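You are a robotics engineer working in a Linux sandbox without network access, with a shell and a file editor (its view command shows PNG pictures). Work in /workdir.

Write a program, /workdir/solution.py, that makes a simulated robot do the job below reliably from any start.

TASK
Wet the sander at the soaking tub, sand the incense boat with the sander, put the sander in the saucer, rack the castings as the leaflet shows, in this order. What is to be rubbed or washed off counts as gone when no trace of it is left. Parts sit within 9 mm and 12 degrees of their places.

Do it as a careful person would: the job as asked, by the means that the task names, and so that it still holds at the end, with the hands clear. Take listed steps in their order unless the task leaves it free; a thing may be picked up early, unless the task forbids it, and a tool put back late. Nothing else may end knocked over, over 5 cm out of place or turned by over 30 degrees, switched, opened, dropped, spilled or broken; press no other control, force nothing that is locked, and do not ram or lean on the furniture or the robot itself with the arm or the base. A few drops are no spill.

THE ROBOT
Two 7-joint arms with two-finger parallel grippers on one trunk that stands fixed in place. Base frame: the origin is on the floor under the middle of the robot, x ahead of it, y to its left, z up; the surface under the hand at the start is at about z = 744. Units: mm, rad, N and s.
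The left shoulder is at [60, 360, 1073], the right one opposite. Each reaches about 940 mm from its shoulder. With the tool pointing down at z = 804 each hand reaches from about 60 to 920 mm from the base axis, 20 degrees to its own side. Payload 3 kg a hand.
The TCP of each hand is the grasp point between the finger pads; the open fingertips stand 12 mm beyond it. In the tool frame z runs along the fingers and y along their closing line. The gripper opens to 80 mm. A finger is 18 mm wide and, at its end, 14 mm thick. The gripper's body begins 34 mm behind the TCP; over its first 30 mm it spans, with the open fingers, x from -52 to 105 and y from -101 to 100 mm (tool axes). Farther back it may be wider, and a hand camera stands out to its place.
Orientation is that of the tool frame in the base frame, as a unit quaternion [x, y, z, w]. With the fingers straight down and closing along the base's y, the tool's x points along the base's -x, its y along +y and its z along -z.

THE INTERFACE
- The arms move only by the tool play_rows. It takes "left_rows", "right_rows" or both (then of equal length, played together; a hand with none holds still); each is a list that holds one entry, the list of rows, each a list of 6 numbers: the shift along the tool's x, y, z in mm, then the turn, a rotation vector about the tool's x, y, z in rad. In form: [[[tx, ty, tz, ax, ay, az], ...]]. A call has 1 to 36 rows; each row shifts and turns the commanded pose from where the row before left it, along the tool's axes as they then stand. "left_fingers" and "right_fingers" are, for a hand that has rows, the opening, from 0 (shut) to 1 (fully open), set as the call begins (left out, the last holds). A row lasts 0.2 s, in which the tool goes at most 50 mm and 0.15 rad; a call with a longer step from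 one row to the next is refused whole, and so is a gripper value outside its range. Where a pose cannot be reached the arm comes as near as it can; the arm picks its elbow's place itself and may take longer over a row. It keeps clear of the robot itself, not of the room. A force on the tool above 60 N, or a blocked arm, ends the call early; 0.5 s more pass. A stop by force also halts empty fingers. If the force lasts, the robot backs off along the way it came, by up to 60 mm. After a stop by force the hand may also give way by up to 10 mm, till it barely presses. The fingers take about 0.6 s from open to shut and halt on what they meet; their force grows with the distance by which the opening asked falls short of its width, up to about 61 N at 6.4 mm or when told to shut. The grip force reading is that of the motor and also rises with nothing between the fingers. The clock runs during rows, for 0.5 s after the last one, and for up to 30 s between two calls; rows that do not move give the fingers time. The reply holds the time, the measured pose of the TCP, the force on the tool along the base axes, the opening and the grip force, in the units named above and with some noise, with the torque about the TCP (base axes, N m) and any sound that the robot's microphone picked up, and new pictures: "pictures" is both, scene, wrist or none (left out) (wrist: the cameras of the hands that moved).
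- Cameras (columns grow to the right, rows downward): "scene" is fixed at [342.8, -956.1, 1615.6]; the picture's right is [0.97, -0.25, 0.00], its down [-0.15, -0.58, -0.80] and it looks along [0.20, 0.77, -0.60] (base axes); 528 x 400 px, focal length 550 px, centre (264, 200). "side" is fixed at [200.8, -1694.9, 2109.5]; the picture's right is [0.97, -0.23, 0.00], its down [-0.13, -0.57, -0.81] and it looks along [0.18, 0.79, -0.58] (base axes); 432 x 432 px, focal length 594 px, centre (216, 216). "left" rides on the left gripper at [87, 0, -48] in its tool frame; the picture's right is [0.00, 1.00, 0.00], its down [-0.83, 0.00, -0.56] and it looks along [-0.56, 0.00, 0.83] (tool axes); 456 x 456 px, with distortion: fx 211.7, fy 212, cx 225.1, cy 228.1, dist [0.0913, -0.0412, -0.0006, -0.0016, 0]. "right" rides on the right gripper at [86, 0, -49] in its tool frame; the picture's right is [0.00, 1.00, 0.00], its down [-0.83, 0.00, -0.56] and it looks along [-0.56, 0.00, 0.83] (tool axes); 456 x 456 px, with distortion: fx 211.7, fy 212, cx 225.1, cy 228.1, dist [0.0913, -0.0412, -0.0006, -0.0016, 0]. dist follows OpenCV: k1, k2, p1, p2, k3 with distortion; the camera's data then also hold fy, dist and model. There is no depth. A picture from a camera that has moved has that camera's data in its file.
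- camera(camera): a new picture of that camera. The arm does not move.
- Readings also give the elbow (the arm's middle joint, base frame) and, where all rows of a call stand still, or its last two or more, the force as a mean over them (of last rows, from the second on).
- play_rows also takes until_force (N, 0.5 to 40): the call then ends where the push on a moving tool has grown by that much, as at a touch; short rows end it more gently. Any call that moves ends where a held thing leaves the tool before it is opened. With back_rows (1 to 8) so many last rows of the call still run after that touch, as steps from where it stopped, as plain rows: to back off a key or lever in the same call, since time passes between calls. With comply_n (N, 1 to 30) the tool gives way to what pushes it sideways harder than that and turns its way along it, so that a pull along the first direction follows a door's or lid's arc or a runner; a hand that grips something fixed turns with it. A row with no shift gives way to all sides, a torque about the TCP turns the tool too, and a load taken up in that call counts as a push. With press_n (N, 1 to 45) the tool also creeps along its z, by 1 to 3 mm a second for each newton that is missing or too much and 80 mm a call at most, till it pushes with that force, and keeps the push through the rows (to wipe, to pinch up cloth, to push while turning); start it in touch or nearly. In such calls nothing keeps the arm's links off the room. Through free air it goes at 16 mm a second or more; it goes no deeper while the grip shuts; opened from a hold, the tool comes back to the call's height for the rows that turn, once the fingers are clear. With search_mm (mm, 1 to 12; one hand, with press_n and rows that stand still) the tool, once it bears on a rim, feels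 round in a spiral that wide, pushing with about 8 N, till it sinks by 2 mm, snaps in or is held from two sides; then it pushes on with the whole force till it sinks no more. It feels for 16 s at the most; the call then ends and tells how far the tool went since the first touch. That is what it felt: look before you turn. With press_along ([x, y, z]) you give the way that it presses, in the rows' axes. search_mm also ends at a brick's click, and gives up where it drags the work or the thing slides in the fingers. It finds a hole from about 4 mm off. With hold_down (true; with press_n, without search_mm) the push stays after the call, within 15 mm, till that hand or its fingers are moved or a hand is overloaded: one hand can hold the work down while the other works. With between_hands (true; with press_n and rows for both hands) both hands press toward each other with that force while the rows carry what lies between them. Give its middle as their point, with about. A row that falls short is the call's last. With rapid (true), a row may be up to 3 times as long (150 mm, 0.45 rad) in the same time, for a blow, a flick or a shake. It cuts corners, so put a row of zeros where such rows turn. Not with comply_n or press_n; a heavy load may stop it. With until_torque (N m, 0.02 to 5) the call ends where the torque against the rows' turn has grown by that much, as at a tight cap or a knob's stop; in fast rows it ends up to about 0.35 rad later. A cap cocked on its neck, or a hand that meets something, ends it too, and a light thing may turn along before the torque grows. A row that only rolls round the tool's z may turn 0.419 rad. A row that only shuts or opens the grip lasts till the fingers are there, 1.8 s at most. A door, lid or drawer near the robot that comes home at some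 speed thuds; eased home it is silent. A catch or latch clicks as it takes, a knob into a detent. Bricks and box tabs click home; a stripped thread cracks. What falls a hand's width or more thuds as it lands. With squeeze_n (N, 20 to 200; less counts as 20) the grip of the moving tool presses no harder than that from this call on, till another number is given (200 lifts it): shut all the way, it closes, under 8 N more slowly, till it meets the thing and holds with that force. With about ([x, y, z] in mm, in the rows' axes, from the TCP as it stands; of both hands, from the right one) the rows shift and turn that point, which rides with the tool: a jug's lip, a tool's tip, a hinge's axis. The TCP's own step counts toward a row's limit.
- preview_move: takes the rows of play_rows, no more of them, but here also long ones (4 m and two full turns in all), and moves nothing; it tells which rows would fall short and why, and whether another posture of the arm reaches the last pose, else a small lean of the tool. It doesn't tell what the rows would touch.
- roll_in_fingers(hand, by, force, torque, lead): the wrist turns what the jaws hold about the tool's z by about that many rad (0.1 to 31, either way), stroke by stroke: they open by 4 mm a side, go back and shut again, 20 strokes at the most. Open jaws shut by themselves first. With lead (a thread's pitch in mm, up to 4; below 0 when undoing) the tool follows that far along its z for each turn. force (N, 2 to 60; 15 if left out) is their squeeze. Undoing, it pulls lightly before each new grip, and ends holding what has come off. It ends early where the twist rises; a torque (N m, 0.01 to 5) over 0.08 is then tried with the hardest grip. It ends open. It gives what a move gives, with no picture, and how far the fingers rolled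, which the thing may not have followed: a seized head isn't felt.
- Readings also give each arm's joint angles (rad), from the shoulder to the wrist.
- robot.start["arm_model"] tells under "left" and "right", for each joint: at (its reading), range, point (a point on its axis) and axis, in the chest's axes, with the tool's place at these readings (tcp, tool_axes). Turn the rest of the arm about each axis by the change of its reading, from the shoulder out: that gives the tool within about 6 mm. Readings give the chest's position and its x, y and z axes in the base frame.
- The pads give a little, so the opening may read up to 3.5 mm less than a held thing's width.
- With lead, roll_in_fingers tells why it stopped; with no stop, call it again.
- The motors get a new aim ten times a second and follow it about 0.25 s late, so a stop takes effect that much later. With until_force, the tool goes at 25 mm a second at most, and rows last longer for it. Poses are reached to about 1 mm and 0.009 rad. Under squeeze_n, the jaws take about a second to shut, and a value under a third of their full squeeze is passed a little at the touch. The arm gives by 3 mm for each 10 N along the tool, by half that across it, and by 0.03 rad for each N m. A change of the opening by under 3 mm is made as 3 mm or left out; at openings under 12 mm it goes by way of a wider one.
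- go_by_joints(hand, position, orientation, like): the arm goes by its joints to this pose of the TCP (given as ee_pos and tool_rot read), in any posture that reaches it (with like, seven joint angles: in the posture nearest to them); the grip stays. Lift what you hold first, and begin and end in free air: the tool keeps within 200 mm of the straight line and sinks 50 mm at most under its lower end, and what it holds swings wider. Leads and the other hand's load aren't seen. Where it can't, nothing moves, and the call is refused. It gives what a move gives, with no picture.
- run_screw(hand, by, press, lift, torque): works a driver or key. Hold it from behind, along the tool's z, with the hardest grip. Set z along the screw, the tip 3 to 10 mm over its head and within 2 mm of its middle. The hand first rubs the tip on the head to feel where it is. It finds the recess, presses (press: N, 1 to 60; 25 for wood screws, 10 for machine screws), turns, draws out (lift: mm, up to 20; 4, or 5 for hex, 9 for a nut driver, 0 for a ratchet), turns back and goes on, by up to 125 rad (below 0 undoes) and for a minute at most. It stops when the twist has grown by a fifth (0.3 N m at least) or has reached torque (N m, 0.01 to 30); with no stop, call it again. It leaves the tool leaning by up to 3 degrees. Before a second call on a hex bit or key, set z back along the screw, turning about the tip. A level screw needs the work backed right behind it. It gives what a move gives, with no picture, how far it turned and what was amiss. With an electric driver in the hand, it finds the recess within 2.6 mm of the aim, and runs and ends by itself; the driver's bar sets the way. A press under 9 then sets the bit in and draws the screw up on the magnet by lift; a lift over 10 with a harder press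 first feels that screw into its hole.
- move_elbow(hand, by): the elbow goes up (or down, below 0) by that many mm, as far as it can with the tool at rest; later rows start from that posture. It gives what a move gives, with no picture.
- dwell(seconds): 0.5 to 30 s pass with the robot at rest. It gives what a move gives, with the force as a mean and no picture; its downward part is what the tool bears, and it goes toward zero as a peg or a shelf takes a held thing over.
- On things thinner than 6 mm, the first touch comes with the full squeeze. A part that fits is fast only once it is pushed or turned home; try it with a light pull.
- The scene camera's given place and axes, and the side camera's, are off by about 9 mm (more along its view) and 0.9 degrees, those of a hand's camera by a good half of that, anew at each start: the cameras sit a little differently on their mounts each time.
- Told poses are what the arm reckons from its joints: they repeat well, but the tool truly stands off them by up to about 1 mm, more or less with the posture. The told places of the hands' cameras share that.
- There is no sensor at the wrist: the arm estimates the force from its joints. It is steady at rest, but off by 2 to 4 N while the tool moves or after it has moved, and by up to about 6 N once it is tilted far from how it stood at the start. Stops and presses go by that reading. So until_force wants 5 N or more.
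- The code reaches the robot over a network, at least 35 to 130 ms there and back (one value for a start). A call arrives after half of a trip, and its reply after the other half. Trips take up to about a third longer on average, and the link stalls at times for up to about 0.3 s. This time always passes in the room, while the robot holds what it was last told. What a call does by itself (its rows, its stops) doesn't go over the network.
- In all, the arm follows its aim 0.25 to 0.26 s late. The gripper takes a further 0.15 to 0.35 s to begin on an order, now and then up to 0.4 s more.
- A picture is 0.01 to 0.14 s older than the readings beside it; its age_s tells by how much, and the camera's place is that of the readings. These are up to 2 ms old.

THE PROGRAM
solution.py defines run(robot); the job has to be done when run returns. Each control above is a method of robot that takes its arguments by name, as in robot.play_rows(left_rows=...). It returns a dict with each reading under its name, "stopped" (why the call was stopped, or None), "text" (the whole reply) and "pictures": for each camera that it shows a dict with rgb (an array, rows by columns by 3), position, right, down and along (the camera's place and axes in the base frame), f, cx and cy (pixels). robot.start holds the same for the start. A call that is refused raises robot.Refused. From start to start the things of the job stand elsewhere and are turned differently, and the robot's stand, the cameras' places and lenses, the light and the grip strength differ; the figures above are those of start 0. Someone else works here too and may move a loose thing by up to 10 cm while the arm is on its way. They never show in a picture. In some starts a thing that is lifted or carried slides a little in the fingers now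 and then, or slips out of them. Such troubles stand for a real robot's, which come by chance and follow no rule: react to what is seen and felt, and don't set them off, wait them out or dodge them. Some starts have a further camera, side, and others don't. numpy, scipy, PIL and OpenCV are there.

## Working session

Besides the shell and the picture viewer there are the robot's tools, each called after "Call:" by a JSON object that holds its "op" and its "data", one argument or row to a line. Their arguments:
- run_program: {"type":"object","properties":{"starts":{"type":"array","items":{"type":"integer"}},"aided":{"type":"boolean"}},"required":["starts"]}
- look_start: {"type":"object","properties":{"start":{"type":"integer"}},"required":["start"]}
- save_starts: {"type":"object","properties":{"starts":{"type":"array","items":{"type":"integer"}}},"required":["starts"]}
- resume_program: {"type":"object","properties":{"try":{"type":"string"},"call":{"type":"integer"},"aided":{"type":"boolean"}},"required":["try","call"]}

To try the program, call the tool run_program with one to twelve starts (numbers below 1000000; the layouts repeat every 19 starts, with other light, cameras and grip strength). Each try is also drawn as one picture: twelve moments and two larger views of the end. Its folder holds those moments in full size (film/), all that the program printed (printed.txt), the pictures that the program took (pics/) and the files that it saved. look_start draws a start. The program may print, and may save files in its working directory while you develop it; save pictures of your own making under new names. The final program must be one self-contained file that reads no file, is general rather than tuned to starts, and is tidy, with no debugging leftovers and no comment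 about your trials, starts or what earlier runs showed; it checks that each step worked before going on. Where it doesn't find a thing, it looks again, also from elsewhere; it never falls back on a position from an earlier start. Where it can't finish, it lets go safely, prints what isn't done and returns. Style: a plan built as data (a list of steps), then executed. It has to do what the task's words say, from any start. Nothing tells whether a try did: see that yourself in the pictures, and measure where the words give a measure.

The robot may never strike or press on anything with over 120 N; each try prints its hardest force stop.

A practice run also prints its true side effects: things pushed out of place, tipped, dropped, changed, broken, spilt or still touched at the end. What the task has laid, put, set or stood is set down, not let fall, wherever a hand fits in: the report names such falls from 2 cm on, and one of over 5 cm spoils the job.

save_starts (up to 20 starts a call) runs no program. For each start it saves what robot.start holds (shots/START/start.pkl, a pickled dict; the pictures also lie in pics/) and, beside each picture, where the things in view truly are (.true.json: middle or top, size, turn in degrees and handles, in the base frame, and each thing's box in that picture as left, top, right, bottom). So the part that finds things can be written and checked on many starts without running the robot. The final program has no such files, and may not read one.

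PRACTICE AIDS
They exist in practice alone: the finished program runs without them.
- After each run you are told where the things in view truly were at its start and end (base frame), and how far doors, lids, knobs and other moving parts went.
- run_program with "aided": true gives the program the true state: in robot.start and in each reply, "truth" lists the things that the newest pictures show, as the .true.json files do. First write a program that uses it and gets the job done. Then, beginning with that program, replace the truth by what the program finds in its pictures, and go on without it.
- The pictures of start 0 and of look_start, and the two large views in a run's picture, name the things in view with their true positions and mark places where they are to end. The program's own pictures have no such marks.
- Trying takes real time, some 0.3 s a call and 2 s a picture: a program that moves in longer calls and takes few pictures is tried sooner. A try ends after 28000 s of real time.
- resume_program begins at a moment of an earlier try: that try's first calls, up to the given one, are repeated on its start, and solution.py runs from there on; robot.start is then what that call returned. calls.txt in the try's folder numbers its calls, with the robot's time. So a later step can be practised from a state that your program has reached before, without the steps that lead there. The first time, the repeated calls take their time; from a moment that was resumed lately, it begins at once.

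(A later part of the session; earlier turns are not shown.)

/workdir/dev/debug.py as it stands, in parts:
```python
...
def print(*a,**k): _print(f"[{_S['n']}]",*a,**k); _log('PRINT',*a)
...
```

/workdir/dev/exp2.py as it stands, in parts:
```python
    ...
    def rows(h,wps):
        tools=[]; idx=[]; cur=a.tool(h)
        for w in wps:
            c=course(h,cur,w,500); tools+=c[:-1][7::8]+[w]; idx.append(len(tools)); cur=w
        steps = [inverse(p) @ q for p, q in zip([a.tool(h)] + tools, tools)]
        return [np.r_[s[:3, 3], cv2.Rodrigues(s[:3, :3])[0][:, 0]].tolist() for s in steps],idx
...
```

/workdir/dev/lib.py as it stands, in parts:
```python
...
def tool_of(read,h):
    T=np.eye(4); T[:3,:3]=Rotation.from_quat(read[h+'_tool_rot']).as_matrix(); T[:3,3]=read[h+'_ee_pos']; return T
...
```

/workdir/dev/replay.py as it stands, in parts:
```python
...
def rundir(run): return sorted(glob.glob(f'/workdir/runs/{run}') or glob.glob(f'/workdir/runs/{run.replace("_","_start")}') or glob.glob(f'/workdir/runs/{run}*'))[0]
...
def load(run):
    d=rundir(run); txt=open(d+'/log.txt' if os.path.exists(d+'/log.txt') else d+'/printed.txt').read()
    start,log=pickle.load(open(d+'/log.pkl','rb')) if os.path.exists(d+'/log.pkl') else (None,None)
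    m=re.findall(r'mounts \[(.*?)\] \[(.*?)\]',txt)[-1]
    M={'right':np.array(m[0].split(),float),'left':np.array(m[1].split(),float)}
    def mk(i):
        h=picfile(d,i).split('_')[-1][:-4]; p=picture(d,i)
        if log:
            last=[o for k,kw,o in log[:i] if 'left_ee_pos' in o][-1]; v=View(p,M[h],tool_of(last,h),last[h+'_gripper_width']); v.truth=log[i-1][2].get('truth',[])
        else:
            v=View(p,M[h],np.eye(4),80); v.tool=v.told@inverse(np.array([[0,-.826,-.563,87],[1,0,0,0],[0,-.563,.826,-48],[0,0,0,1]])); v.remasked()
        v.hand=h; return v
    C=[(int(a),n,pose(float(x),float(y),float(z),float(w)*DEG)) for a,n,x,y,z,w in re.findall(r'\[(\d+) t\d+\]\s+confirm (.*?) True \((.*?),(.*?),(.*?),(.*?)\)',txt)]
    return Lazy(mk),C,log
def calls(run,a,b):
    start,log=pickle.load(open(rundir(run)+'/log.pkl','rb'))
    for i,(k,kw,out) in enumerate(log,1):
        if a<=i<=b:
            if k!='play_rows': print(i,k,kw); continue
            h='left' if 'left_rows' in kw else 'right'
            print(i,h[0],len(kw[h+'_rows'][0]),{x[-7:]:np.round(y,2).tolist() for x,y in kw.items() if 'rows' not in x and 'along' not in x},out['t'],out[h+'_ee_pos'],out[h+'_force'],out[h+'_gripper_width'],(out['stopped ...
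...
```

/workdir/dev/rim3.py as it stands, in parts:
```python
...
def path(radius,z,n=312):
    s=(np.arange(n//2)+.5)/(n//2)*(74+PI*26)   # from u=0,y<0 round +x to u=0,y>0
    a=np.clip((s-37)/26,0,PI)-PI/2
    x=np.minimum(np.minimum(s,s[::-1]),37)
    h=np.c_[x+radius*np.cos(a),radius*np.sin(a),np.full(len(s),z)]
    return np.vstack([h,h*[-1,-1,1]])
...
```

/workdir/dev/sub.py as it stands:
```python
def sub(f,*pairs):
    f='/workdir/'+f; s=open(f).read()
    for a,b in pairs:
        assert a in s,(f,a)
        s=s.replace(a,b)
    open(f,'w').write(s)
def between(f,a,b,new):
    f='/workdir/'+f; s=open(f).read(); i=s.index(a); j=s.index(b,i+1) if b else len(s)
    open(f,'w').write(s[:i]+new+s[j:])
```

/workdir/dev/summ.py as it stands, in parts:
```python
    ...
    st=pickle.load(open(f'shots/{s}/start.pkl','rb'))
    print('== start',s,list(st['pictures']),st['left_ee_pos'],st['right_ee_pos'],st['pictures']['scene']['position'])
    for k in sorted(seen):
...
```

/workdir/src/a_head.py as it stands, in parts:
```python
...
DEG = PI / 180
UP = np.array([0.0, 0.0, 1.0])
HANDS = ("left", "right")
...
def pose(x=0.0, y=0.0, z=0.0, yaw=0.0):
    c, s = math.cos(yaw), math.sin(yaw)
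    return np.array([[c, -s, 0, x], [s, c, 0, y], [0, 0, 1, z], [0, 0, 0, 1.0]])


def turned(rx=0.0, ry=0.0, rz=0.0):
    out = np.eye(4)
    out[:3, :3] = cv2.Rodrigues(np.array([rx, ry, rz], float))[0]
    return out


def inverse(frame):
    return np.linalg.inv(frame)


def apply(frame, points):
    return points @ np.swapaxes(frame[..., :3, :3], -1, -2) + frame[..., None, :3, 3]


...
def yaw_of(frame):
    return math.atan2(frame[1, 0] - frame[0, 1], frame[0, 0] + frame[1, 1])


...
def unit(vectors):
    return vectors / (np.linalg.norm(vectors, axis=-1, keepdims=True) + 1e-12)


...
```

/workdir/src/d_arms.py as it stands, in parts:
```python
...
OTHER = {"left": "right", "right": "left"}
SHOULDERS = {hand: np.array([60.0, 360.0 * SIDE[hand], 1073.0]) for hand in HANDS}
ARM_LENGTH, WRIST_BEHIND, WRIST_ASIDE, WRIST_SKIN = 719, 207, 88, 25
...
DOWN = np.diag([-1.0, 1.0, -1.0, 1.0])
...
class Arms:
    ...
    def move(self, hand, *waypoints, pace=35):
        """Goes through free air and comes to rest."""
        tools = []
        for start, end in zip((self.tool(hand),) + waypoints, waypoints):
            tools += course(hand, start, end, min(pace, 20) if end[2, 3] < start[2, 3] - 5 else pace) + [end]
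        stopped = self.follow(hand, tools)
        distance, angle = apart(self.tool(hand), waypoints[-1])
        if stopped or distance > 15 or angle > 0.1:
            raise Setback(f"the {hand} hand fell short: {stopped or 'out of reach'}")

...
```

View /workdir/view/m1.png

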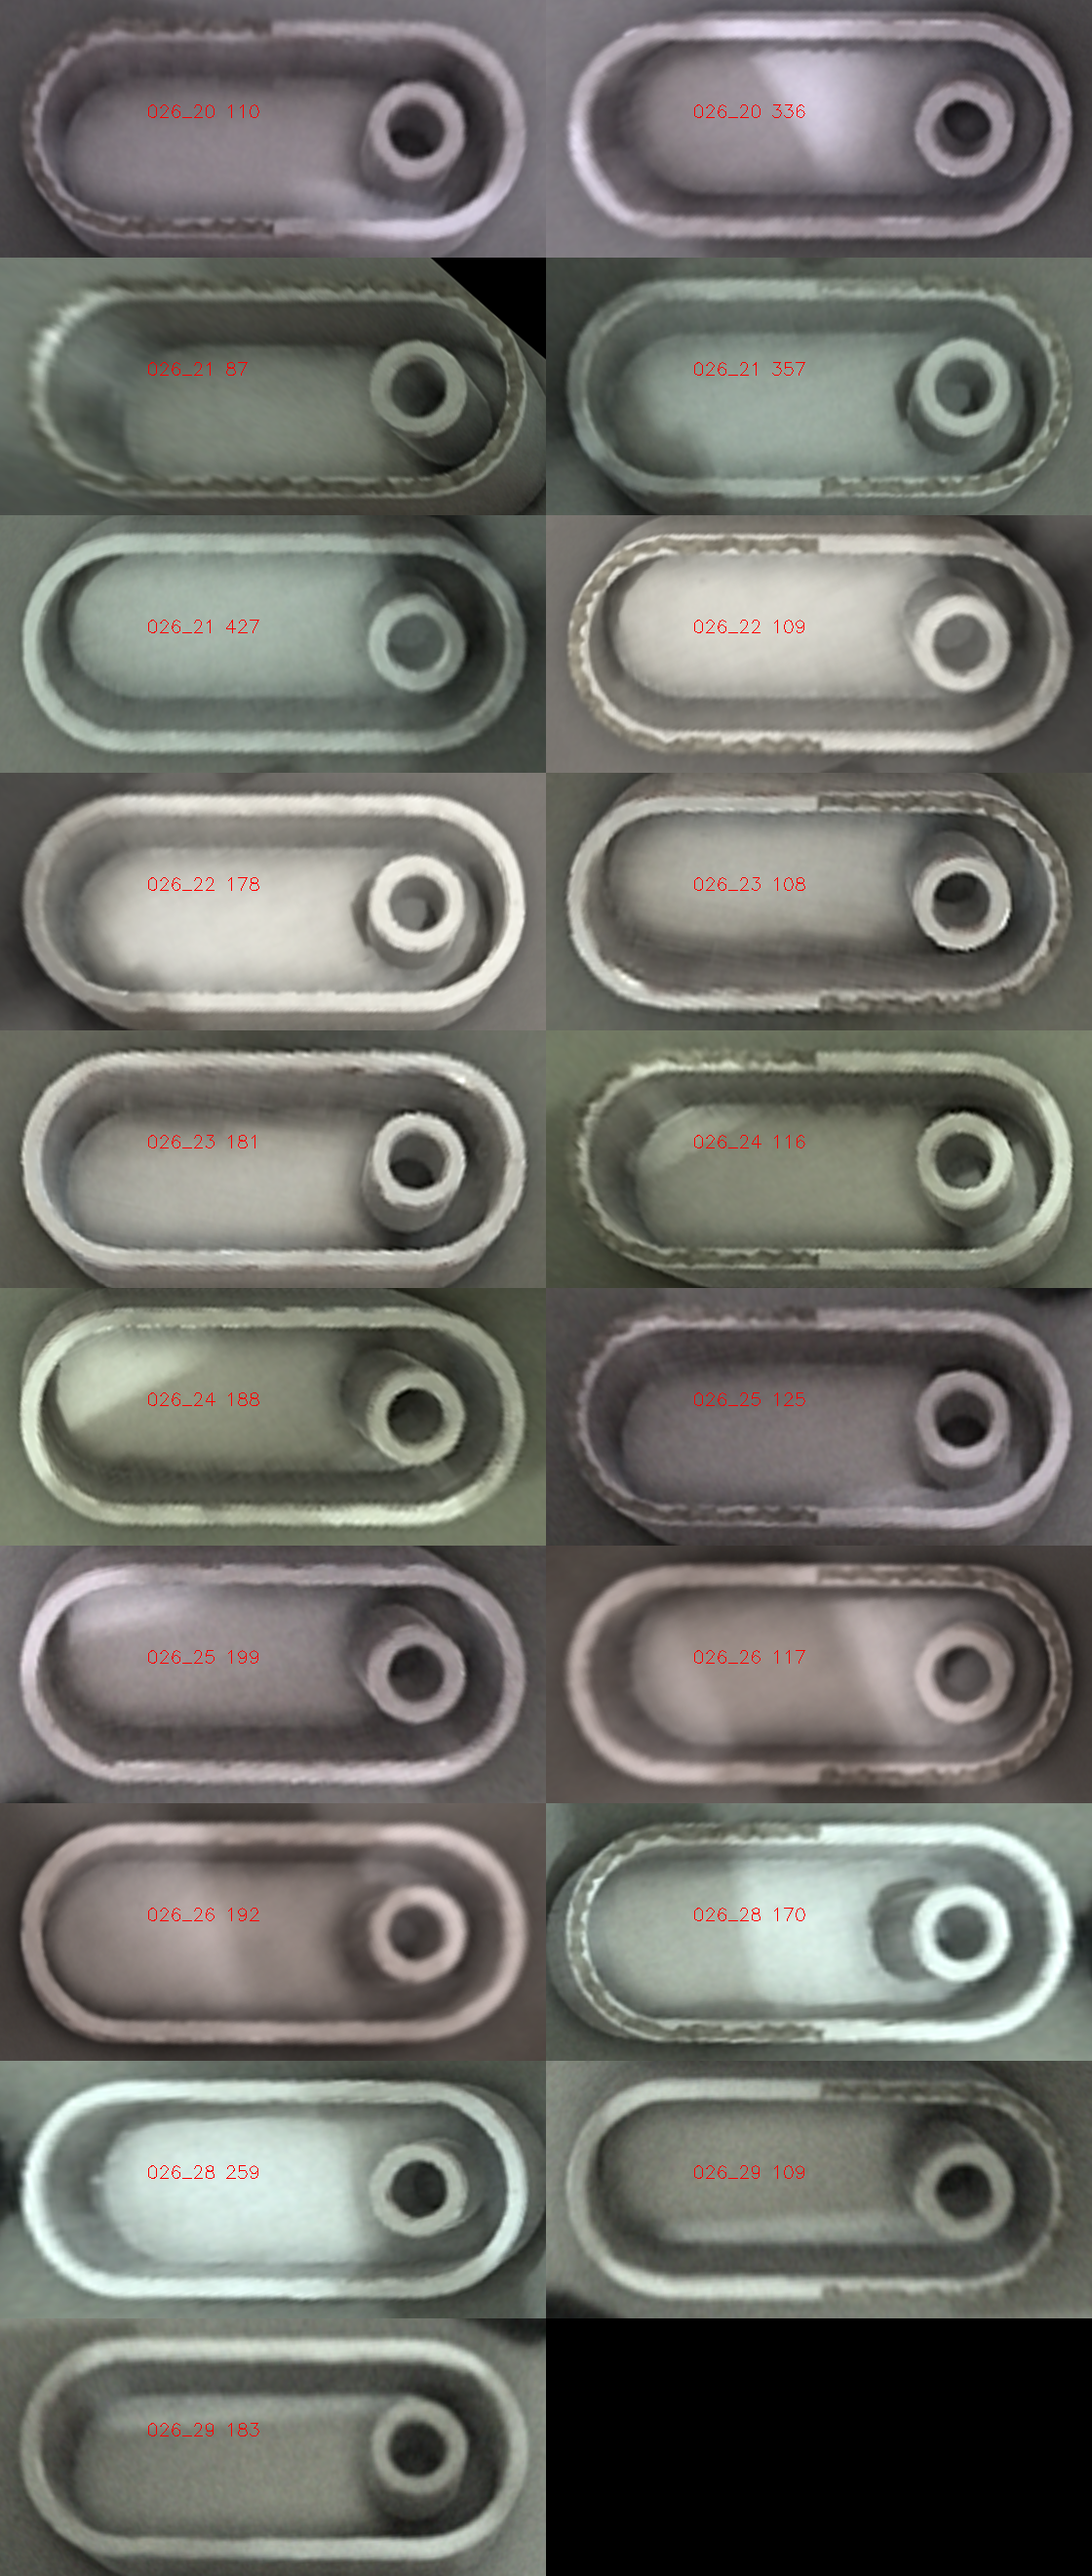

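```bash
cd /workdir; cat > dev/t17.py <<'E'
from replay import *
# joint states at each stroke call
for run in sys.argv[1:]:
    start,log=pickle.load(open(rundir(run)+'/log.pkl','rb')); last=-99
    for i,(k,kw,o) in enumerate(log,1):
        if k=='play_rows' and kw.get('press_n')==10:
            bad=bool(o['stopped']) or 'out of reach' in o['text']
            if i-last>14 or bad:
                h='left' if 'left_rows' in kw else 'right'; s=f"{run} {i} {h[0]} {'BAD' if bad else '   '}"
                for g in HANDS:
                    t=tool_of(o,g); w=t[:3,3]-WRIST_BEHIND*t[:3,2]-SHOULDERS[g]; e=o[g+'_elbow']-SHOULDERS[g]
                    a,b=unit(np.cross(w,e)),unit(np.cross(w,UP)); sw=math.atan2(np.cross(b,a)@unit(w),a@b)
                    s+=f" | {np.round(o[g+'_joint angles'],1).tolist()} sw {sw:.2f}"
                d=np.subtract(o['left_ee_pos'],o['right_ee_pos'])
                print(s,round(math.atan2(d[1],d[0])/DEG))
            last=i
E
python3 dev/t17.py 026_2{0,1,2,3,4,5,6,7,8,9}; python3 dev/replay.py 026_27 132 146; python3 dev/replay.py 026_21 170 176; python3 dev/replay.py 026_21 71 88;  python3 dev/replay.py 026_28 13 17
```

```text
026_20 81 r     | [0.6, 0.9, -0.0, 1.5, 0.7, 0.8, -2.0] sw 0.09 | [0.2, 0.5, 0.1, 2.3, 0.4, 0.2, -1.1] sw 0.01 67
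026_20 156 r BAD | [0.6, 0.9, -0.1, 1.5, 0.7, 0.8, -2.0] sw 0.14 | [0.3, 0.5, 0.1, 2.3, 0.5, 0.2, -1.2] sw -0.02 68
026_20 206 r BAD | [0.4, 0.9, 0.2, 1.7, 0.4, 0.7, -1.9] sw -0.12 | [0.3, 0.4, 0.1, 2.4, 0.6, 0.1, -1.2] sw -0.01 67
026_20 257 r BAD | [0.4, 1.0, 0.2, 1.4, 0.4, 0.7, -1.7] sw -0.12 | [0.1, 0.7, 0.2, 2.0, 0.2, 0.4, -1.2] sw 0.09 83
026_20 308 r     | [0.5, 0.9, 0.3, 1.8, 0.5, 0.2, -1.2] sw -0.10 | [0.4, 0.6, -0.1, 2.0, 0.6, 0.6, -2.0] sw -0.14 113
026_21 126 l BAD | [0.2, 0.7, 0.2, 2.0, 0.2, 0.4, -1.3] sw -0.12 | [0.6, 0.8, -0.1, 1.8, 1.0, 0.6, -1.9] sw -0.21 96
026_21 175 l BAD | [0.2, 1.1, 0.4, 1.1, -0.1, 1.0, -1.7] sw -0.37 | [0.3, 0.9, 0.1, 1.7, 0.7, 0.3, -1.3] sw -0.01 67
026_21 225 l BAD | [-0.0, 1.1, 0.7, 1.3, -0.5, 0.9, -1.5] sw -0.69 | [0.3, 0.8, 0.2, 1.9, 0.9, 0.2, -1.4] sw -0.03 66
026_21 274 l BAD | [-0.1, 0.6, 0.6, 2.2, -0.2, 0.4, -1.3] sw -0.33 | [0.4, 0.6, 0.3, 2.1, 1.2, 0.1, -1.9] sw 0.03 82
026_21 328 l     | [0.2, 0.7, 0.2, 1.8, 0.1, 0.5, -1.0] sw -0.14 | [0.5, 1.0, -0.1, 1.4, 0.6, 0.8, -1.8] sw -0.13 111
026_21 398 l     | [0.0, 0.8, 0.4, 1.8, -0.2, 0.5, -0.9] sw -0.31 | [0.4, 1.0, -0.0, 1.4, 0.5, 0.8, -1.8] sw -0.10 110
026_22 81 l     | [0.3, 1.0, 0.2, 1.4, 0.1, 0.7, -1.3] sw -0.11 | [0.1, 0.9, 0.3, 1.6, 0.4, 0.6, -1.7] sw 0.15 95
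026_22 149 l     | [0.2, 1.0, 0.3, 1.4, -0.1, 0.7, -1.1] sw -0.30 | [0.2, 0.9, 0.1, 1.6, 0.6, 0.6, -1.8] sw 0.00 97
026_23 79 r     | [0.8, 1.1, 0.1, 1.1, 0.5, 0.9, -1.8] sw 0.02 | [2.6, -0.3, -2.5, 2.8, 0.1, -0.1, -0.9] sw 0.17 52
026_23 151 r     | [0.8, 1.1, 0.1, 1.1, 0.5, 0.9, -1.8] sw -0.00 | [2.5, -0.3, -2.5, 2.8, 0.1, -0.1, -0.9] sw 0.18 52
026_24 88 r     | [0.3, 1.1, 0.1, 1.2, 0.3, 1.2, -2.4] sw -0.04 | [0.4, 0.6, 0.1, 2.0, -0.3, 0.3, 0.3] sw 0.12 36
026_24 160 r     | [0.3, 1.1, 0.2, 1.2, 0.2, 1.2, -2.4] sw -0.14 | [0.4, 0.6, 0.1, 2.0, -0.3, 0.3, 0.2] sw 0.11 37
026_25 96 r     | [0.4, 0.9, 0.1, 1.4, 0.4, 1.0, -2.3] sw -0.00 | [0.4, 0.6, 0.1, 2.1, -0.0, 0.2, -0.3] sw 0.08 52
026_25 170 r     | [0.5, 0.9, -0.2, 1.4, 0.7, 1.1, -2.4] sw 0.21 | [0.5, 0.6, 0.0, 2.1, 0.2, 0.2, -0.5] sw -0.03 53
026_26 89 r     | [0.5, 0.8, 0.4, 2.0, 0.2, 0.0, -0.8] sw -0.22 | [0.7, 0.4, -0.5, 2.3, 0.9, 0.6, -2.3] sw -0.27 112
026_26 164 r     | [0.5, 0.8, 0.4, 2.0, 0.1, 0.0, -0.7] sw -0.25 | [0.3, 0.4, -0.1, 2.4, 0.6, 0.5, -2.2] sw -0.09 113
026_27 90 l     | [0.4, 0.9, 0.3, 1.5, -0.0, 0.7, -1.3] sw -0.27 | [0.5, 0.7, -0.2, 2.0, 1.2, 0.5, -2.1] sw -0.25 81
026_27 96 l BAD | [0.3, 1.0, 0.5, 1.3, -0.3, 0.8, -1.2] sw -0.47 | [0.5, 0.7, -0.2, 2.0, 1.2, 0.5, -2.1] sw -0.25 68
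026_28 142 r     | [0.7, 1.1, 0.2, 1.5, -0.2, 0.2, -0.1] sw -0.25 | [0.4, 0.6, -0.3, 2.0, 0.6, 0.8, -2.5] sw -0.25 127
026_28 231 r     | [0.7, 1.1, 0.2, 1.4, -0.2, 0.2, -0.1] sw -0.24 | [0.2, 0.6, -0.2, 2.0, 0.5, 0.7, -2.4] sw -0.14 127
026_29 80 r     | [0.7, 1.0, -0.2, 1.4, 0.7, 1.0, -2.3] sw 0.21 | [0.3, 0.5, 0.1, 2.3, 0.2, 0.1, -0.6] sw 0.04 52
026_29 154 r     | [0.6, 1.0, -0.1, 1.4, 0.7, 1.0, -2.3] sw 0.18 | [0.5, 0.5, -0.0, 2.3, 0.7, 0.1, -0.9] sw -0.10 52
132 l 3 {} 372.1 [713.0, 92.8, 890.9] [-0.4, -1.3, 0.6] 40.0  ['stops so far: 1'] 
133 l 33 {} 379.4 [328.2, 430.4, 1117.8] [0.0, -0.4, 0.3] 40.0  ['stops so far: 1'] 
134 r 30 {} 385.9 [652.1, -171.3, 856.6] [-0.1, -2.3, 0.9] 79.5  ['stops so far: 1'] 
135 camera {'camera': 'right'}
136 r 6 {} 387.9 [652.1, -171.3, 856.6] [0.0, -2.2, 0.9] 79.5  ['stops so far: 1'] 
137 r 4 {'fingers': 0.89} 389.7 [652.2, -171.3, 856.2] [-1.4, -1.8, 2.1] 70.7  ['stops so far: 1'] 
138 r 19 {'l_force': 6} 394.1 [650.7, -170.1, 763.1] [0.9, -2.4, 1.4] 70.7  ['stops so far: 1'] 
139 r 4 {'fingers': 0.0} 395.9 [650.7, -170.2, 763.1] [0.4, -2.5, 1.4] 54.8  ['stops so far: 1'] 
140 l 34 {} 403.3 [487.3, -73.9, 901.5] [2.8, -2.6, -0.2] 40.0  ['stops so far: 1'] 
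141 move_elbow {'hand': 'left', 'by': 300}
142 l 13 {} 406.5 [549.9, -112.1, 866.6] [1.9, 1.4, -1.6] 40.0  ['row 8 (row 8: the arm would meet the other arm; short by 5.0 mm and 0.0 rad)', 'stops so far: 1'] [0.347, 0.632, 0.442, 1.859, -0.606, 0.527, 0.66]
143 l 3 {} 407.7 [550.0, -111.7, 867.0] [2.1, 1.5, -1.5] 40.0  ['stops so far: 1'] 
144 l 2 {} 408.5 [549.9, -111.4, 870.0] [3.1, 0.0, -1.8] 40.0  ['row 1 (row 1: the arm would meet the other arm; short by 21.0 mm and 0.0 rad)', 'stops so far: 1'] [0.344, 0.627, 0.445, 1.861, -0.602, 0.531, 0.656]
145 l 3 {} 409.7 [549.9, -111.5, 870.1] [3.0, -0.2, -1.8] 40.0  ['stops so far: 1'] 
146 l 2 {} 410.4 [549.9, -111.5, 870.1] [3.0, -0.1, -1.8] 40.0  ['row 1 (row 1: the arm would meet the other arm; short by 21.0 mm and 0.0 rad)', 'stops so far: 1'] [0.344, 0.627, 0.445, 1.861, -0.602, 0.531, 0.656]
170 l 36 {} 444.0 [801.5, 102.1, 900.9] [0.5, -0.2, 1.2] 40.0  ['stops so far: 1'] 
171 l 13 {} 447.2 [756.0, 21.8, 826.9] [0.0, 0.5, 0.9] 40.0  ['stops so far: 1'] 
172 l 2 {} 448.3 [745.3, 27.9, 812.4] [0.0, 1.5, 0.0] 40.0  ['stops so far: 1'] 
173 l 12 {'l_force': 6} 451.1 [745.7, 27.1, 796.6] [-0.7, -1.0, 0.9] 40.0 stopped in row 11 (left hand): the force on the tool changed by as much as was asked; the  ['stops so far: 1'] 
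174 l 4 {'l_force': 6} 452.6 [745.9, 27.3, 796.6] [-0.9, -0.5, -0.3] 40.0 stopped in row 4 (left hand): the force on the tool changed by as much as was asked; the c ['stops so far: 1'] 
175 l 36 {'press_n': 10} 454.1 [739.1, 14.1, 796.6] [-0.5, 2.0, 7.8] 40.0  ["row 2 (row 2: the arm would meet the robot's body; short by 4.0 mm and 0.0 rad)", 'stops so far: 1'] [0.182, 1.11, 0.389, 1.11, -0.127, 0.997, -1.656]
176 l 3 {} 455.3 [739.2, 14.0, 796.6] [-0.7, 1.5, 7.7] 40.0  ['stops so far: 1'] 
71 l 5 {} 206.2 [614.6, 250.6, 838.8] [-0.1, -0.5, -0.4] 40.0   
72 l 3 {} 207.5 [614.9, 250.2, 891.1] [1.0, 0.3, -1.1] 40.0   
73 l 26 {} 213.3 [329.8, 428.8, 1121.4] [0.8, -0.2, -1.9] 40.0   
74 move_elbow {'hand': 'left', 'by': 300}
75 r 33 {} 222.1 [622.6, -38.5, 856.9] [-1.4, 0.9, -0.3] 79.7   
76 camera {'camera': 'right'}
77 r 6 {} 224.2 [623.5, -41.0, 855.8] [-1.6, 1.7, -0.2] 79.7   
78 r 4 {'fingers': 0.89} 225.8 [623.5, -41.0, 855.8] [-1.7, 1.6, -0.2] 70.7   
79 r 19 {'l_force': 6} 230.0 [624.9, -41.0, 780.5] [-0.8, 0.3, 0.2] 70.7 stopped in row 18 (right hand): the force on the tool changed by as much as was asked; the  
80 r 4 {'l_force': 6} 231.2 [624.6, -40.6, 780.2] [-0.9, 0.5, -0.2] 70.7 stopped in row 2 (right hand): the force on the tool changed by as much as was asked; the   
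81 l 3 {} 232.4 [330.2, 429.0, 1121.1] [-1.2, 1.7, -0.7] 40.0   
82 r 3 {} 233.6 [624.6, -40.6, 780.3] [-1.5, 0.8, -0.2] 70.7   
83 r 4 {'fingers': 1.0} 235.3 [624.6, -40.6, 780.3] [-1.3, 0.7, -0.9] 79.7   
84 r 5 {} 236.9 [623.5, -40.2, 885.4] [-0.1, 0.4, -1.2] 79.7   
85 r 4 {'fingers': 1.0} 238.3 [623.5, -40.2, 885.2] [-0.2, 0.4, -1.1] 79.7   
86 r 7 {} 240.4 [624.0, -40.8, 856.2] [-0.6, 0.4, -1.0] 79.7   
87 camera {'camera': 'right'}
88 r 9 {} 243.3 [700.5, -20.1, 856.4] [-0.6, 0.0, 0.5] 79.7   
13 r 28 {} 60.2 [330.8, -430.8, 1120.5] [1.3, -0.4, 1.7] 80.0   
14 l 36 {} 65.7 [541.7, 54.7, 1335.6] [-3.0, 0.9, 1.0] 80.0  ['row 22 (row 22: the arm is stretched; short by 31.0 mm and 0.017 rad)'] [0.408, 0.56, 0.3, 0.518, -0.072, 2.306, 0.407]
15 l 1 {} 66.6 [541.7, 55.1, 1335.4] [-2.8, 1.1, 0.4] 80.0   
16 l 3 {} 67.8 [541.7, 55.1, 1335.4] [-2.6, 0.9, 0.4] 80.0   
17 l 4 {'fingers': 1.0} 69.2 [541.7, 55.1, 1335.4] [-2.7, 1.0, 0.5] 80.0   
```

```bash
cd /workdir; export OMP_NUM_THREADS=1 OPENBLAS_NUM_THREADS=1; cat > dev/t18.py <<'E'
from replay import *
def fk(model,q):
    T=pose(0,0,1073); P=[];A=[]
    for j,a in zip(model['joints'],q):
        p,ax=np.array(j['point'],float),np.array(j['axis'],float)
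        P.append(apply(T,p[None])[0]); A.append(T[:3,:3]@ax)
        T=T@pose(*p)@turned(*ax*(a-j['at']))@pose(*-p)
    return np.array(P),np.array(A),apply(T,np.array([model['tcp']],float))[0]
def meet(p,a,q,b):
    s=np.linalg.lstsq(np.c_[a,-b],q-p,rcond=None)[0]; return p+s[0]*a
def geo(model,o,h):
    P,A,tcp=fk(model[h],o[h+'_joint angles']); t=tool_of(o,h); z=t[:3,2]
    W=meet(P[4],A[4],P[5],A[5]); behind=t[:3,3]-207*z
    f=A[4]*np.sign(A[4]@(np.array(o[h+'_elbow'])-W)); hg=unit(np.cross(z,W-behind))
    return t,W,behind,f,hg
def caps(g,s):
    t,W,behind,f,hg=g; z=t[:3,2]; hg=hg*s
    return {'A':(behind+57*z,behind-43*z,44),'B':(W-10*hg,W+85*hg,48),'C':(W+80*hg,W+70*hg+200*f,30),'D':(W+210*f,W+380*f,60),'E':(behind,W,45),'H':(t[:3,3]-100*z,t[:3,3]-150*z,44)}
def dist(a,b):
    return min((round(np.linalg.norm(np.linspace(x[0],x[1],12)[:,None]-np.linspace(y[0],y[1],12),axis=-1).min()-x[2]-y[2]),m+n) for m,x in a.items() for n,y in b.items())
if __name__=='__main__':
  for run in sys.argv[1:]:
    start,log=pickle.load(open(rundir(run)+'/log.pkl','rb')); M=start['arm_model']; rows=[]; last=-99
    for i,(k,kw,o) in enumerate(log,1):
        if k!='play_rows': continue
        bad='other arm' in o['text'] or "robot's body" in o['text']
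        if kw.get('press_n')==10 or bad:
            L,R=geo(M,o,'left'),geo(M,o,'right')
            d=[dist(caps(L,a),caps(R,b)) for a,b in((1,1),(-1,-1))]
            if i-last>14 or bad: rows.append([i,bad,d,round(np.linalg.norm(L[0][:2,3]-R[0][:2,3])),round(np.linalg.norm(L[1]-L[2]))])
            else: rows[-1][2]=[min(a,b) for a,b in zip(rows[-1][2],d)]
            last=i
    for r in rows[:7]: print(run,r[0],'BAD' if r[1] else '   ',*r[2:])
E
python3 - <<'E'
import pickle
s,l=pickle.load(open('/workdir/runs/026_start20/log.pkl','rb')); print(s['arm_model']['left'])
E
python3 dev/t18.py 026_2{0,1,2,3,4,5,6,7,8,9} 022_1 022_8; grep -rn "preview" dev/*.py | head -5
```

```text
{'at': [0.19164, 0.02321, 0.07592, 1.87536, -0.0014, 1.24512, 0.26704], 'range': [[-2.86234, 2.86234], [-1.72788, 1.72788], [-2.86234, 2.86234], [0.10472, 3.03687], [-2.86234, 2.86234], [-0.57596, 3.12414], [-3.64774, 2.07694]], 'point': [[60.0, 360.0, 0.0], [60.0, 360.0, 0.0], [67.2, 358.6, 315.9], [146.8, 336.8, 314.0], [523.0, 233.6, 268.5], [523.0, 233.6, 268.5], [607.6, 210.3, 161.3]], 'axis': [[0.0, 0.0, -1.0], [0.1905, 0.9817, 0.0], [-0.0228, 0.0044, -0.9997], [0.2643, 0.9644, -0.0018], [-0.913, 0.2508, 0.3219], [0.2647, 0.9643, -0.0005], [0.0021, -0.0001, 1.0]], 'slides': [False, False, False, False, False, False, False], 'tcp': [607.4, 210.3, 61.3], 'tool_axes': [[-1.0, 0.001, 0.0021], [0.001, 1.0, 0.0001], [-0.0021, 0.0001, -1.0]]}
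dev/exp2.py:22:                t=robot.preview_move(**{OTHER[hand]+'_rows':[r1+[STILL]*len(r2)],hand+'_rows':[[STILL]*len(r1)+r2]})['text']
dev/exp3.py:23:                t=robot.preview_move(**{hand+'_rows':[rows_through(tools)]})['text']Traceback (most recent call last):
  File "/workdir/dev/t18.py", line 28, in <module>
    L,R=geo(M,o,'left'),geo(M,o,'right')
        ~~~^^^^^^^^^^^^
  File "/workdir/dev/t18.py", line 12, in geo
    P,A,tcp=fk(model[h],o[h+'_joint angles']); t=tool_of(o,h); z=t[:3,2]
            ~~^^^^^^^^^^^^^^^^^^^^^^^^^^^^^^^
  File "/workdir/dev/t18.py", line 4, in fk
    for j,a in zip(model['joints'],q):
                   ~~~~~^^^^^^^^^^
KeyError: 'joints'
```

```bash
cd /workdir; export OMP_NUM_THREADS=1 OPENBLAS_NUM_THREADS=1; python3 - <<'E'
import sys; sys.path.insert(0,'dev')
from sub import *
sub('dev/t18.py',("for j,a in zip(model['joints'],q):\n        p,ax=np.array(j['point'],float),np.array(j['axis'],float)","for p,ax,at,a in zip(np.array(model['point']),np.array(model['axis']),model['at'],q):"),("j['at']","at"))
E
python3 dev/t18.py 026_2{0,1,2,3,4,5,6,7,8,9} 022_1 022_8; cat dev/exp2.py; cat dev/exp3.py; grep -l preview runs/*/calls.txt | head
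```

```text
026_20 81     [(74, 'BB'), (47, 'BA')] 99 88
026_20 156 BAD [(64, 'BB'), (54, 'BA')] 99 88
026_20 206 BAD [(69, 'BB'), (61, 'BA')] 98 88
026_20 257 BAD [(71, 'HH'), (67, 'BB')] 87 88
026_20 308     [(61, 'AB'), (62, 'BB')] 101 87
026_21 126 BAD [(48, 'AB'), (60, 'BB')] 99 88
026_21 175 BAD [(65, 'BB'), (71, 'HH')] 86 88
026_21 225 BAD [(67, 'BB'), (73, 'HH')] 88 88
026_21 274 BAD [(46, 'AB'), (58, 'BB')] 93 88
026_21 328     [(38, 'AB'), (73, 'HH')] 99 88
026_21 398     [(41, 'AB'), (74, 'HH')] 99 87
026_22 81     [(73, 'AB'), (83, 'HH')] 99 88
026_22 149     [(62, 'AB'), (83, 'HH')] 99 88
026_23 79     [(82, 'HH'), (56, 'BA')] 99 88
026_23 151     [(81, 'HH'), (55, 'BA')] 99 88
026_24 88     [(79, 'BA'), (34, 'BA')] 98 88
026_24 160     [(81, 'BA'), (34, 'BA')] 99 88
026_25 96     [(83, 'HH'), (36, 'BA')] 98 88
026_25 170     [(83, 'BH'), (38, 'BA')] 99 87
026_26 89     [(51, 'AB'), (84, 'HH')] 100 88
026_26 164     [(54, 'EB'), (84, 'HH')] 100 88
026_27 90     [(40, 'AB'), (56, 'BB')] 99 88
026_27 96 BAD [(37, 'AB'), (52, 'BB')] 89 87
026_27 142 BAD [(4, 'AC'), (33, 'AD')] 116 88
026_27 144 BAD [(4, 'AC'), (33, 'AD')] 117 88
026_27 146 BAD [(4, 'AC'), (33, 'AD')] 117 88
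026_27 148 BAD [(4, 'AC'), (33, 'AD')] 117 88
026_27 150 BAD [(4, 'AC'), (33, 'AD')] 117 88
026_28 142     [(53, 'EB'), (86, 'HH')] 102 89
026_28 231     [(51, 'AB'), (85, 'HH')] 101 88
026_29 80     [(85, 'HH'), (37, 'BA')] 100 88
026_29 154     [(84, 'HH'), (36, 'BA')] 100 88
022_1 99 BAD [(59, 'BB'), (48, 'BA')] 98 87
022_1 152     [(53, 'EB'), (84, 'HH')] 101 87
022_1 236     [(52, 'AB'), (84, 'HH')] 100 88
022_8 82     [(36, 'AB'), (73, 'HH')] 99 88
022_8 88 BAD [(37, 'AB'), (59, 'HH')] 85 87
022_8 138     [(43, 'AB'), (61, 'BB')] 98 88
022_8 230     [(42, 'AB'), (59, 'BB')] 98 88
import re,pickle
def run(robot):
    H=Handler(robot); a=H.arms
    for h in HANDS: H.park(h)
    def rows(h,wps):
        tools=[]; idx=[]; cur=a.tool(h)
        for w in wps:
            c=course(h,cur,w,500); tools+=c[:-1][7::8]+[w]; idx.append(len(tools)); cur=w
        steps = [inverse(p) @ q for p, q in zip([a.tool(h)] + tools, tools)]
        return [np.r_[s[:3, 3], cv2.Rodrigues(s[:3, :3])[0][:, 0]].tolist() for s in steps],idx
    out={}
    for xy in ((450,80),(600,150),(600,0),(740,20),(460,-130),(640,-160),(470,-300),(600,-300)):
      for hand in HANDS:
        for turn in range(-45,46,15):
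          for hl,sl in ((20,14),(26,7),(26,14),(20,20),(26,20)):
                hold=grasp(-40,0,18,0,-hl*DEG,56); sd=grasp(11,0,31,PI,-sl*DEG,41)
                f=pose(*xy,744,SIDE[hand]*PI/2+turn*DEG)
                over=lambda x,y,z:f@pose(x,y,20+z)@sd.tool
                if not np.isfinite(strain(OTHER[hand],f@hold.tool)+strain(hand,over(31,0,0))+strain(hand,over(49,0,0))): continue
                r1,i1=rows(OTHER[hand],[f@hold.tool])
                r2,i2=rows(hand,[over(140,0,105),over(100,0,70),over(60,0,70),over(49,0,30)]+[over(x,y,0) for y in (12,-12) for x in (49,39,31,23,15)])
                t=robot.preview_move(**{OTHER[hand]+'_rows':[r1+[STILL]*len(r2)],hand+'_rows':[[STILL]*len(r1)+r2]})['text']
                m=re.search(hand+r' hand would fall short: row ([\d, ]+)',t)
                bad=[int(x) for x in re.findall(r'\d+',m.group(1))] if m else []
                out[xy,hand,turn,hl,sl]=(''.join('x' if k+len(r1) in bad else '.' for k in i2),t)
    pickle.dump(out,open('prev.pkl','wb'))
import re,pickle
def run(robot):
    H=Handler(robot); a=H.arms
    def q(h): return np.round(a.readings[h+'_joint angles'],2).tolist()
    def sag(h):
        t=a.tool(h); w=unit(t[:3,3]-WRIST_BEHIND*t[:3,2]-SHOULDERS[h]); e=np.array(a.readings[h+'_elbow'])-SHOULDERS[h]
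        return round(math.acos(min(1,unit(np.cross(w,e))@unit(np.cross(w,UP)))),2)
    def up(h,say=False):
        b=(sag(h),q(h),a.readings['t']); t=a.tool(h); a.readings=robot.move_elbow(hand=h,by=300)
        if say: print('  elbow',b,sag(h),q(h),a.readings['t'],np.round(apart(t,a.tool(h)),3),a.readings['stopped'],[l for l in a.readings['text'].split('\n') if not l.startswith(('left_','right_','chest','t:'))])
    def park(h,say=False):
        a.move(h,PARKED[h]); b=q(h),a.readings['t']
        a.readings=robot.go_by_joints(hand=h,position=PARKED[h][:3,3].tolist(),orientation=[0,1,0,0],like=[0,-1,0,2.4,0,.7,0])
        if say: print('  joints',b,q(h),a.readings['t'],[l for l in a.readings['text'].split('\n') if not l.startswith(('left_','right_','chest','t:'))])
    for h in HANDS: park(h,True)
    n=0
    for xy,hand,turns in (((600,150),'right',(-30,0,30,45)),((720,20),'right',(0,30)),((640,-160),'left',(-30,0,30)),((460,-130),'left',(-15,15,60)),((580,-100),'right',(-45,0,45)),((600,0),'left',(-60,0,45))):
        for turn in turns:
            hold=HOLDS[0]; sd=SANDING_GRASPS[1]; o=OTHER[hand]; n+=1
            st=Station(hand,pose(*xy,850,SIDE[hand]*PI/2+turn*DEG),hold,sd)
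            def test():
                tools=[a.tool(hand)]+[over(st,*p) for p in WAY_IN]+[over(st,x,y,0) for y in (12,-12) for x in (49,39,31,23,15,7)]
                t=robot.preview_move(**{hand+'_rows':[rows_through(tools)]})['text']
                m=re.search(hand+r' hand would fall short: row ([\d, ]+)',t)
                bad=[int(x) for x in re.findall(r'\d+',m.group(1))] if m else []
                s=''.join('x' if k in bad else '.' for k in range(1,17)); return s[:4]+' '+s[4:10]+' '+s[10:]
            try:
                a.move(o,raised(st.frame@hold.tool,40),st.frame@hold.tool); a.move(hand,over(st,*WAY_IN[0]))
                s=sag(o),sag(hand); r0=test(); up(o,n<3); up(hand,n<3); print(xy,hand,turn,s,r0,'|',test(),sag(o),sag(hand),'j7',q(o)[6],q(hand)[6])
            except (Setback,robot.Refused) as e: print(xy,hand,turn,e)
            park(hand,n<3); a.move(o,raised(a.tool(o),40)); park(o)
runs/004_start19/calls.txt
runs/012_start0/calls.txt
runs/013_start5/calls.txt
runs/014_start7/calls.txt
runs/017_start7/calls.txt
runs/018_start0/calls.txt
runs/018_start2/calls.txt
runs/018_start3/calls.txt
runs/018_start5/calls.txt
runs/019_start1/calls.txt
```

```bash
cd /workdir; export OMP_NUM_THREADS=1 OPENBLAS_NUM_THREADS=1; ls runs/*/prev.pkl; python3 - <<'E'
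import pickle,glob
o=pickle.load(open(glob.glob('/workdir/runs/*/prev.pkl')[-1],'rb'))
ks=sorted({k[:3] for k in o})
for k in ks:
    if k[0] in((600,0),(640,-160),(740,20)): print(k,'  '.join((lambda s:s[:4]+' '+s[4:9]+' '+s[9:])(o.get(k+c,('-'*14,))[0]) +' |' for c in ((20,14),(26,14),(26,20))))
E
cat runs/013_start5/printed.txt runs/014_start7/printed.txt | grep "^(" | cut -c1-150; python3 dev/replay.py 026_20 152 157;  python3 dev/replay.py 026_20 79 82; python3 dev/replay.py 026_21 124 127
```

```text
runs/014_start7/prev.pkl
runs/017_start7/prev.pkl
152 r 13 {} 451.7 [568.4, -163.1, 826.5] [2.4, -1.5, -0.9] 39.9   
153 r 2 {} 453.2 [579.2, -169.0, 810.1] [1.2, -1.0, 0.4] 39.9   
154 r 12 {'l_force': 6} 456.0 [579.4, -168.4, 794.8] [1.2, -0.3, 1.2] 39.9 stopped in row 11 (right hand): the force on the tool changed by as much as was asked; the  
155 r 4 {'l_force': 6} 457.3 [579.9, -169.6, 794.7] [1.8, -0.4, 1.2] 39.9 stopped in row 3 (right hand): the force on the tool changed by as much as was asked; the   
156 r 36 {'press_n': 10} 458.2 [580.8, -167.6, 794.7] [2.4, 0.6, -0.6] 39.9 stopped in row 2 (left hand): the arm was blocked (arm near the other arm); the commanded  ['stops so far: 1'] 
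157 r 3 {} 459.4 [581.0, -167.7, 794.7] [2.7, 0.4, 0.2] 39.9  ['stops so far: 1'] 
79 r 12 {'l_force': 6} 241.2 [579.7, -166.2, 795.1] [1.5, -0.4, 2.5] 39.9 stopped in row 11 (right hand): the force on the tool changed by as much as was asked; the  
80 r 4 {'l_force': 6} 242.5 [578.6, -166.6, 795.1] [1.2, -0.3, 1.9] 39.9 stopped in row 3 (right hand): the force on the tool changed by as much as was asked; the   
81 r 36 {'press_n': 10} 250.3 [579.3, -165.8, 795.0] [1.1, 1.0, 9.0] 39.9   
82 r 36 {'press_n': 10} 258.1 [579.9, -166.3, 795.0] [1.6, 1.0, 8.9] 39.9   
124 l 12 {'l_force': 6} 332.0 [614.8, 61.4, 796.7] [-1.0, 0.7, 1.2] 40.0 stopped in row 12 (left hand): the force on the tool changed by as much as was asked; the   
125 l 4 {'l_force': 6} 333.4 [614.7, 60.7, 796.7] [-1.0, 1.4, -0.1] 40.0 stopped in row 3 (left hand): the force on the tool changed by as much as was asked; the c  
126 l 36 {'press_n': 10} 334.3 [614.6, 59.2, 796.7] [-0.9, 0.4, 0.3] 40.0 stopped in row 2 (left hand): the arm was blocked (arm near the other arm); the commanded  ['stops so far: 1'] 
127 l 3 {} 335.5 [614.8, 59.2, 796.7] [-1.1, 0.4, 0.5] 40.0  ['stops so far: 1'] 
```

```bash
cd /workdir; export OMP_NUM_THREADS=1 OPENBLAS_NUM_THREADS=1; python3 - <<'E'
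import pickle,glob
for f in glob.glob('/workdir/runs/*/prev.pkl'):
  o=pickle.load(open(f,'rb')); print(f,len(o),list(o)[:1])
o=pickle.load(open('/workdir/runs/017_start7/prev.pkl','rb'))
for k in sorted({k[:3] for k in o}):
    if k[0] in((600,0),(640,-160)): print(k,'  '.join((lambda s:s[:4]+' '+s[4:9]+' '+s[9:])(o.get(k+c,('-'*14,))[0]) +' |' for c in ((20,14),(26,7),(26,14),(20,20),(26,20))))
E
cat runs/018_start0/printed.txt | grep "^(" | cut -c1-120
cat > dev/t19.py <<'E'
from replay import *
for run in sys.argv[1:]:
    start,log=pickle.load(open(rundir(run)+'/log.pkl','rb')); last=-99
    for i,(k,kw,o) in enumerate(log,1):
        if k=='play_rows' and kw.get('press_n')==10:
            bad=bool(o['stopped']) or 'out of reach' in o['text']
            if i-last>14 or bad:
                h='left' if 'left_rows' in kw else 'right'; p=log[i-2][2]
                F=tool_of(p,OTHER[h]); F=pose(*F[:3,3],yaw_of(F@DOWN)); S=inverse(F)@tool_of(p,h)
                print(run,i,h[0],'BAD' if bad else '   ',S[:3,3].round(1),round(math.acos(-tool_of(p,OTHER[h])[2,2])/DEG,1),round(math.acos(-S[2,2])/DEG,1),round(yaw_of(F)/DEG))
            last=i
E
python3 dev/t19.py 026_2{0,1,2,3,4,5,6,7,8,9}
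```

```text
/workdir/runs/017_start7/prev.pkl 500 [((450, 80), 'left', -45, 20, 14)]
/workdir/runs/014_start7/prev.pkl 274 [((580, 0), 'left', -45, 0, 2)]
((600, 0), 'left', -45) .... ..... ..... |  .... ..... ..... |  .... ..... ..... |  .... ..... ..... |  .... ..... ..... |
((600, 0), 'left', -30) .... ..... ..... |  .... ..... ..... |  .... ..... ..... |  .... ..... ..... |  .... ..... ..... |
((600, 0), 'left', -15) .... ..... ..... |  .... ..... ..... |  .... ..... ..... |  .... ..... ..... |  .... ..... ..... |
((600, 0), 'left', 0) .... ..... ..... |  .... ....x ....x |  .... ..... ..... |  .... ..... ..... |  .... ..... ..... |
((600, 0), 'left', 15) .... ....x ..... |  .... ...xx x...x |  .... ..... ..... |  .... ..... ..... |  .... ..... ..... |
((600, 0), 'left', 30) .... ...xx ....x |  .... ..xxx ...xx |  .... ..... ..... |  .... ..... ..... |  .... ..... ..... |
((600, 0), 'left', 45) ..x. .xxxx ..xxx |  .... .xxxx ..xxx |  .... ....x ..... |  .... ....x ..... |  .... ..... ..... |
((600, 0), 'right', -45) .... ..xxx .xxxx |  .... ..xxx ..xxx |  .... ..... ....x |  .... ....x ....x |  .... ..... ..... |
((600, 0), 'right', -30) .... ...xx ..xxx |  .... ..xxx ..xxx |  .... ..... ..... |  .... ..... ..... |  .... ..... ..... |
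((600, 0), 'right', -15) .... ..... ...xx |  .... ....x ...xx |  .... ..... ..... |  .... ..... ..... |  .... ..... ..... |
((600, 0), 'right', 0) .... ..... ..... |  .... ..... ...xx |  .... ..... ..... |  .... ..... ..... |  .... ..... ..... |
((600, 0), 'right', 15) .... ..... ..... |  .... ..... ..... |  .... ..... ..... |  .... ..... ..... |  .... ..... ..... |
((600, 0), 'right', 30) .... ..... ..... |  .... ...xx ....x |  .... ..... ..... |  .... ..... ..... |  .... ..... ..... |
((600, 0), 'right', 45) .... ..... ..... |  .... ..... ..... |  .... ..... ..... |  .... ..... ..... |  .... ..... ..... |
((640, -160), 'left', -45) x... xxxxx xxxxx |  ..xx xxxxx xxxxx |  x..x xxxxx xxxxx |  ---- ----- ----- |  ---- ----- ----- |
((640, -160), 'left', -30) .... x..xx .xxxx |  ...x ...xx xxxxx |  .... ..x.. ..xxx |  .... .x... ...xx |  .... ...x. ....x |
((640, -160), 'left', -15) .... ....x ....x |  .... ...xx x..xx |  .... ..... ..... |  .... ..... ...x. |  .... ..... ..... |
((640, -160), 'left', 0) .... ...xx ....x |  .... ..xxx ...xx |  .... ..... ..... |  .... ..... ..... |  .... ..... ..... |
((640, -160), 'left', 15) .... ..xxx ...xx |  .... ..xxx ..xxx |  .... ....x ..... |  .... ....x ..... |  .... ..... ..... |
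((640, -160), 'left', 30) ..xx .xxxx ..xxx |  .... .xxxx ..xxx |  .... ..... ....x |  .... ...xx ....x |  .... ..... ..... |
((640, -160), 'left', 45) ..xx .xxxx .xxxx |  ..xx xxxxx .xxxx |  .... ....x ....x |  .... ....x ...xx |  .... ..... ..... |
((640, -160), 'right', -30) .... ..... ..... |  .... ..... ..... |  .... ..... ..... |  .... ..... ..... |  .... ..... ..... |
((640, -160), 'right', -15) .... ..... ..... |  .... ..... ..... |  .... ..... ..... |  .... ..... ..... |  .... ..... ..... |
((640, -160), 'right', 0) .... ..... ..... |  .... ..... ..... |  .... ..... ..... |  .... ..... ..... |  .... ..... ..... |
((640, -160), 'right', 15) .... ..... ..... |  .... ..... ..... |  .... ..... ..... |  .... ..... ..... |  .... ..... ..... |
((640, -160), 'right', 30) .... ..... ..... |  .... ..... ..... |  .... ..... ..... |  .... ..... ..... |  .... ..... ..... |
((640, -160), 'right', 45) .... ..... ..... |  .... ..... ..... |  .... ..... ..... |  .... ..... ..... |  .... ..... ..... |
026_20 81 r     [99.2 11.8 32.1] 26.2 14.1 -120
026_20 156 r BAD [100.1  13.4  31.4] 26.2 14.2 -120
026_20 206 r BAD [99.6 12.1 32.8] 25.9 14.1 -121
026_20 257 r BAD [99.7 12.2 31.5] 25.8 14.1 -105
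026_20 308 r     [100.3  11.5  33.6] 26.2 14.1 -75
026_21 126 l BAD [99.4 11.8 33. ] 26.1 13.9 90
026_21 175 l BAD [100.1  11.1  33.2] 26.0 14.2 60
026_21 225 l BAD [99.9 10.5 31.5] 26.2 14.0 60
026_21 274 l BAD [99.9 11.4 33.9] 26.3 14.1 75
026_21 328 l     [100.5  11.4  31.6] 20.2 14.1 105
026_21 398 l     [100.1  11.8  32.8] 20.0 14.0 104
026_22 81 l     [99.9 11.4 32.8] 26.2 14.3 89
026_22 149 l     [100.1  12.   31.9] 25.9 14.2 90
026_23 79 r     [100.2  12.3  33.4] 25.9 14.1 -135
026_23 151 r     [99.7 12.8 31.6] 25.8 14.2 -136
026_24 88 r     [99.3 12.3 33.4] 26.0 13.6 -151
026_24 160 r     [100.3  12.5  31.6] 25.8 14.2 -150
026_25 96 r     [99.4 12.5 33.2] 26.1 14.2 -135
026_25 170 r     [99.7 12.4 33.5] 26.4 14.2 -135
026_26 89 r     [100.3  12.7  31.4] 26.2 14.0 -75
026_26 164 r     [100.1  12.2  31.8] 25.9 14.1 -75
026_27 90 l     [99.9 12.2 33.8] 25.9 14.0 75
026_27 96 l BAD [100.2 -11.9  33.9] 26.1 14.1 75
026_28 142 r     [100.5  12.1  32. ] 26.4 14.0 -60
026_28 231 r     [100.   11.9  33.6] 26.0 14.1 -60
026_29 80 r     [99.9 12.3 33.6] 26.2 14.1 -135
026_29 154 r     [100.2  12.6  33.5] 26.1 14.2 -135
```

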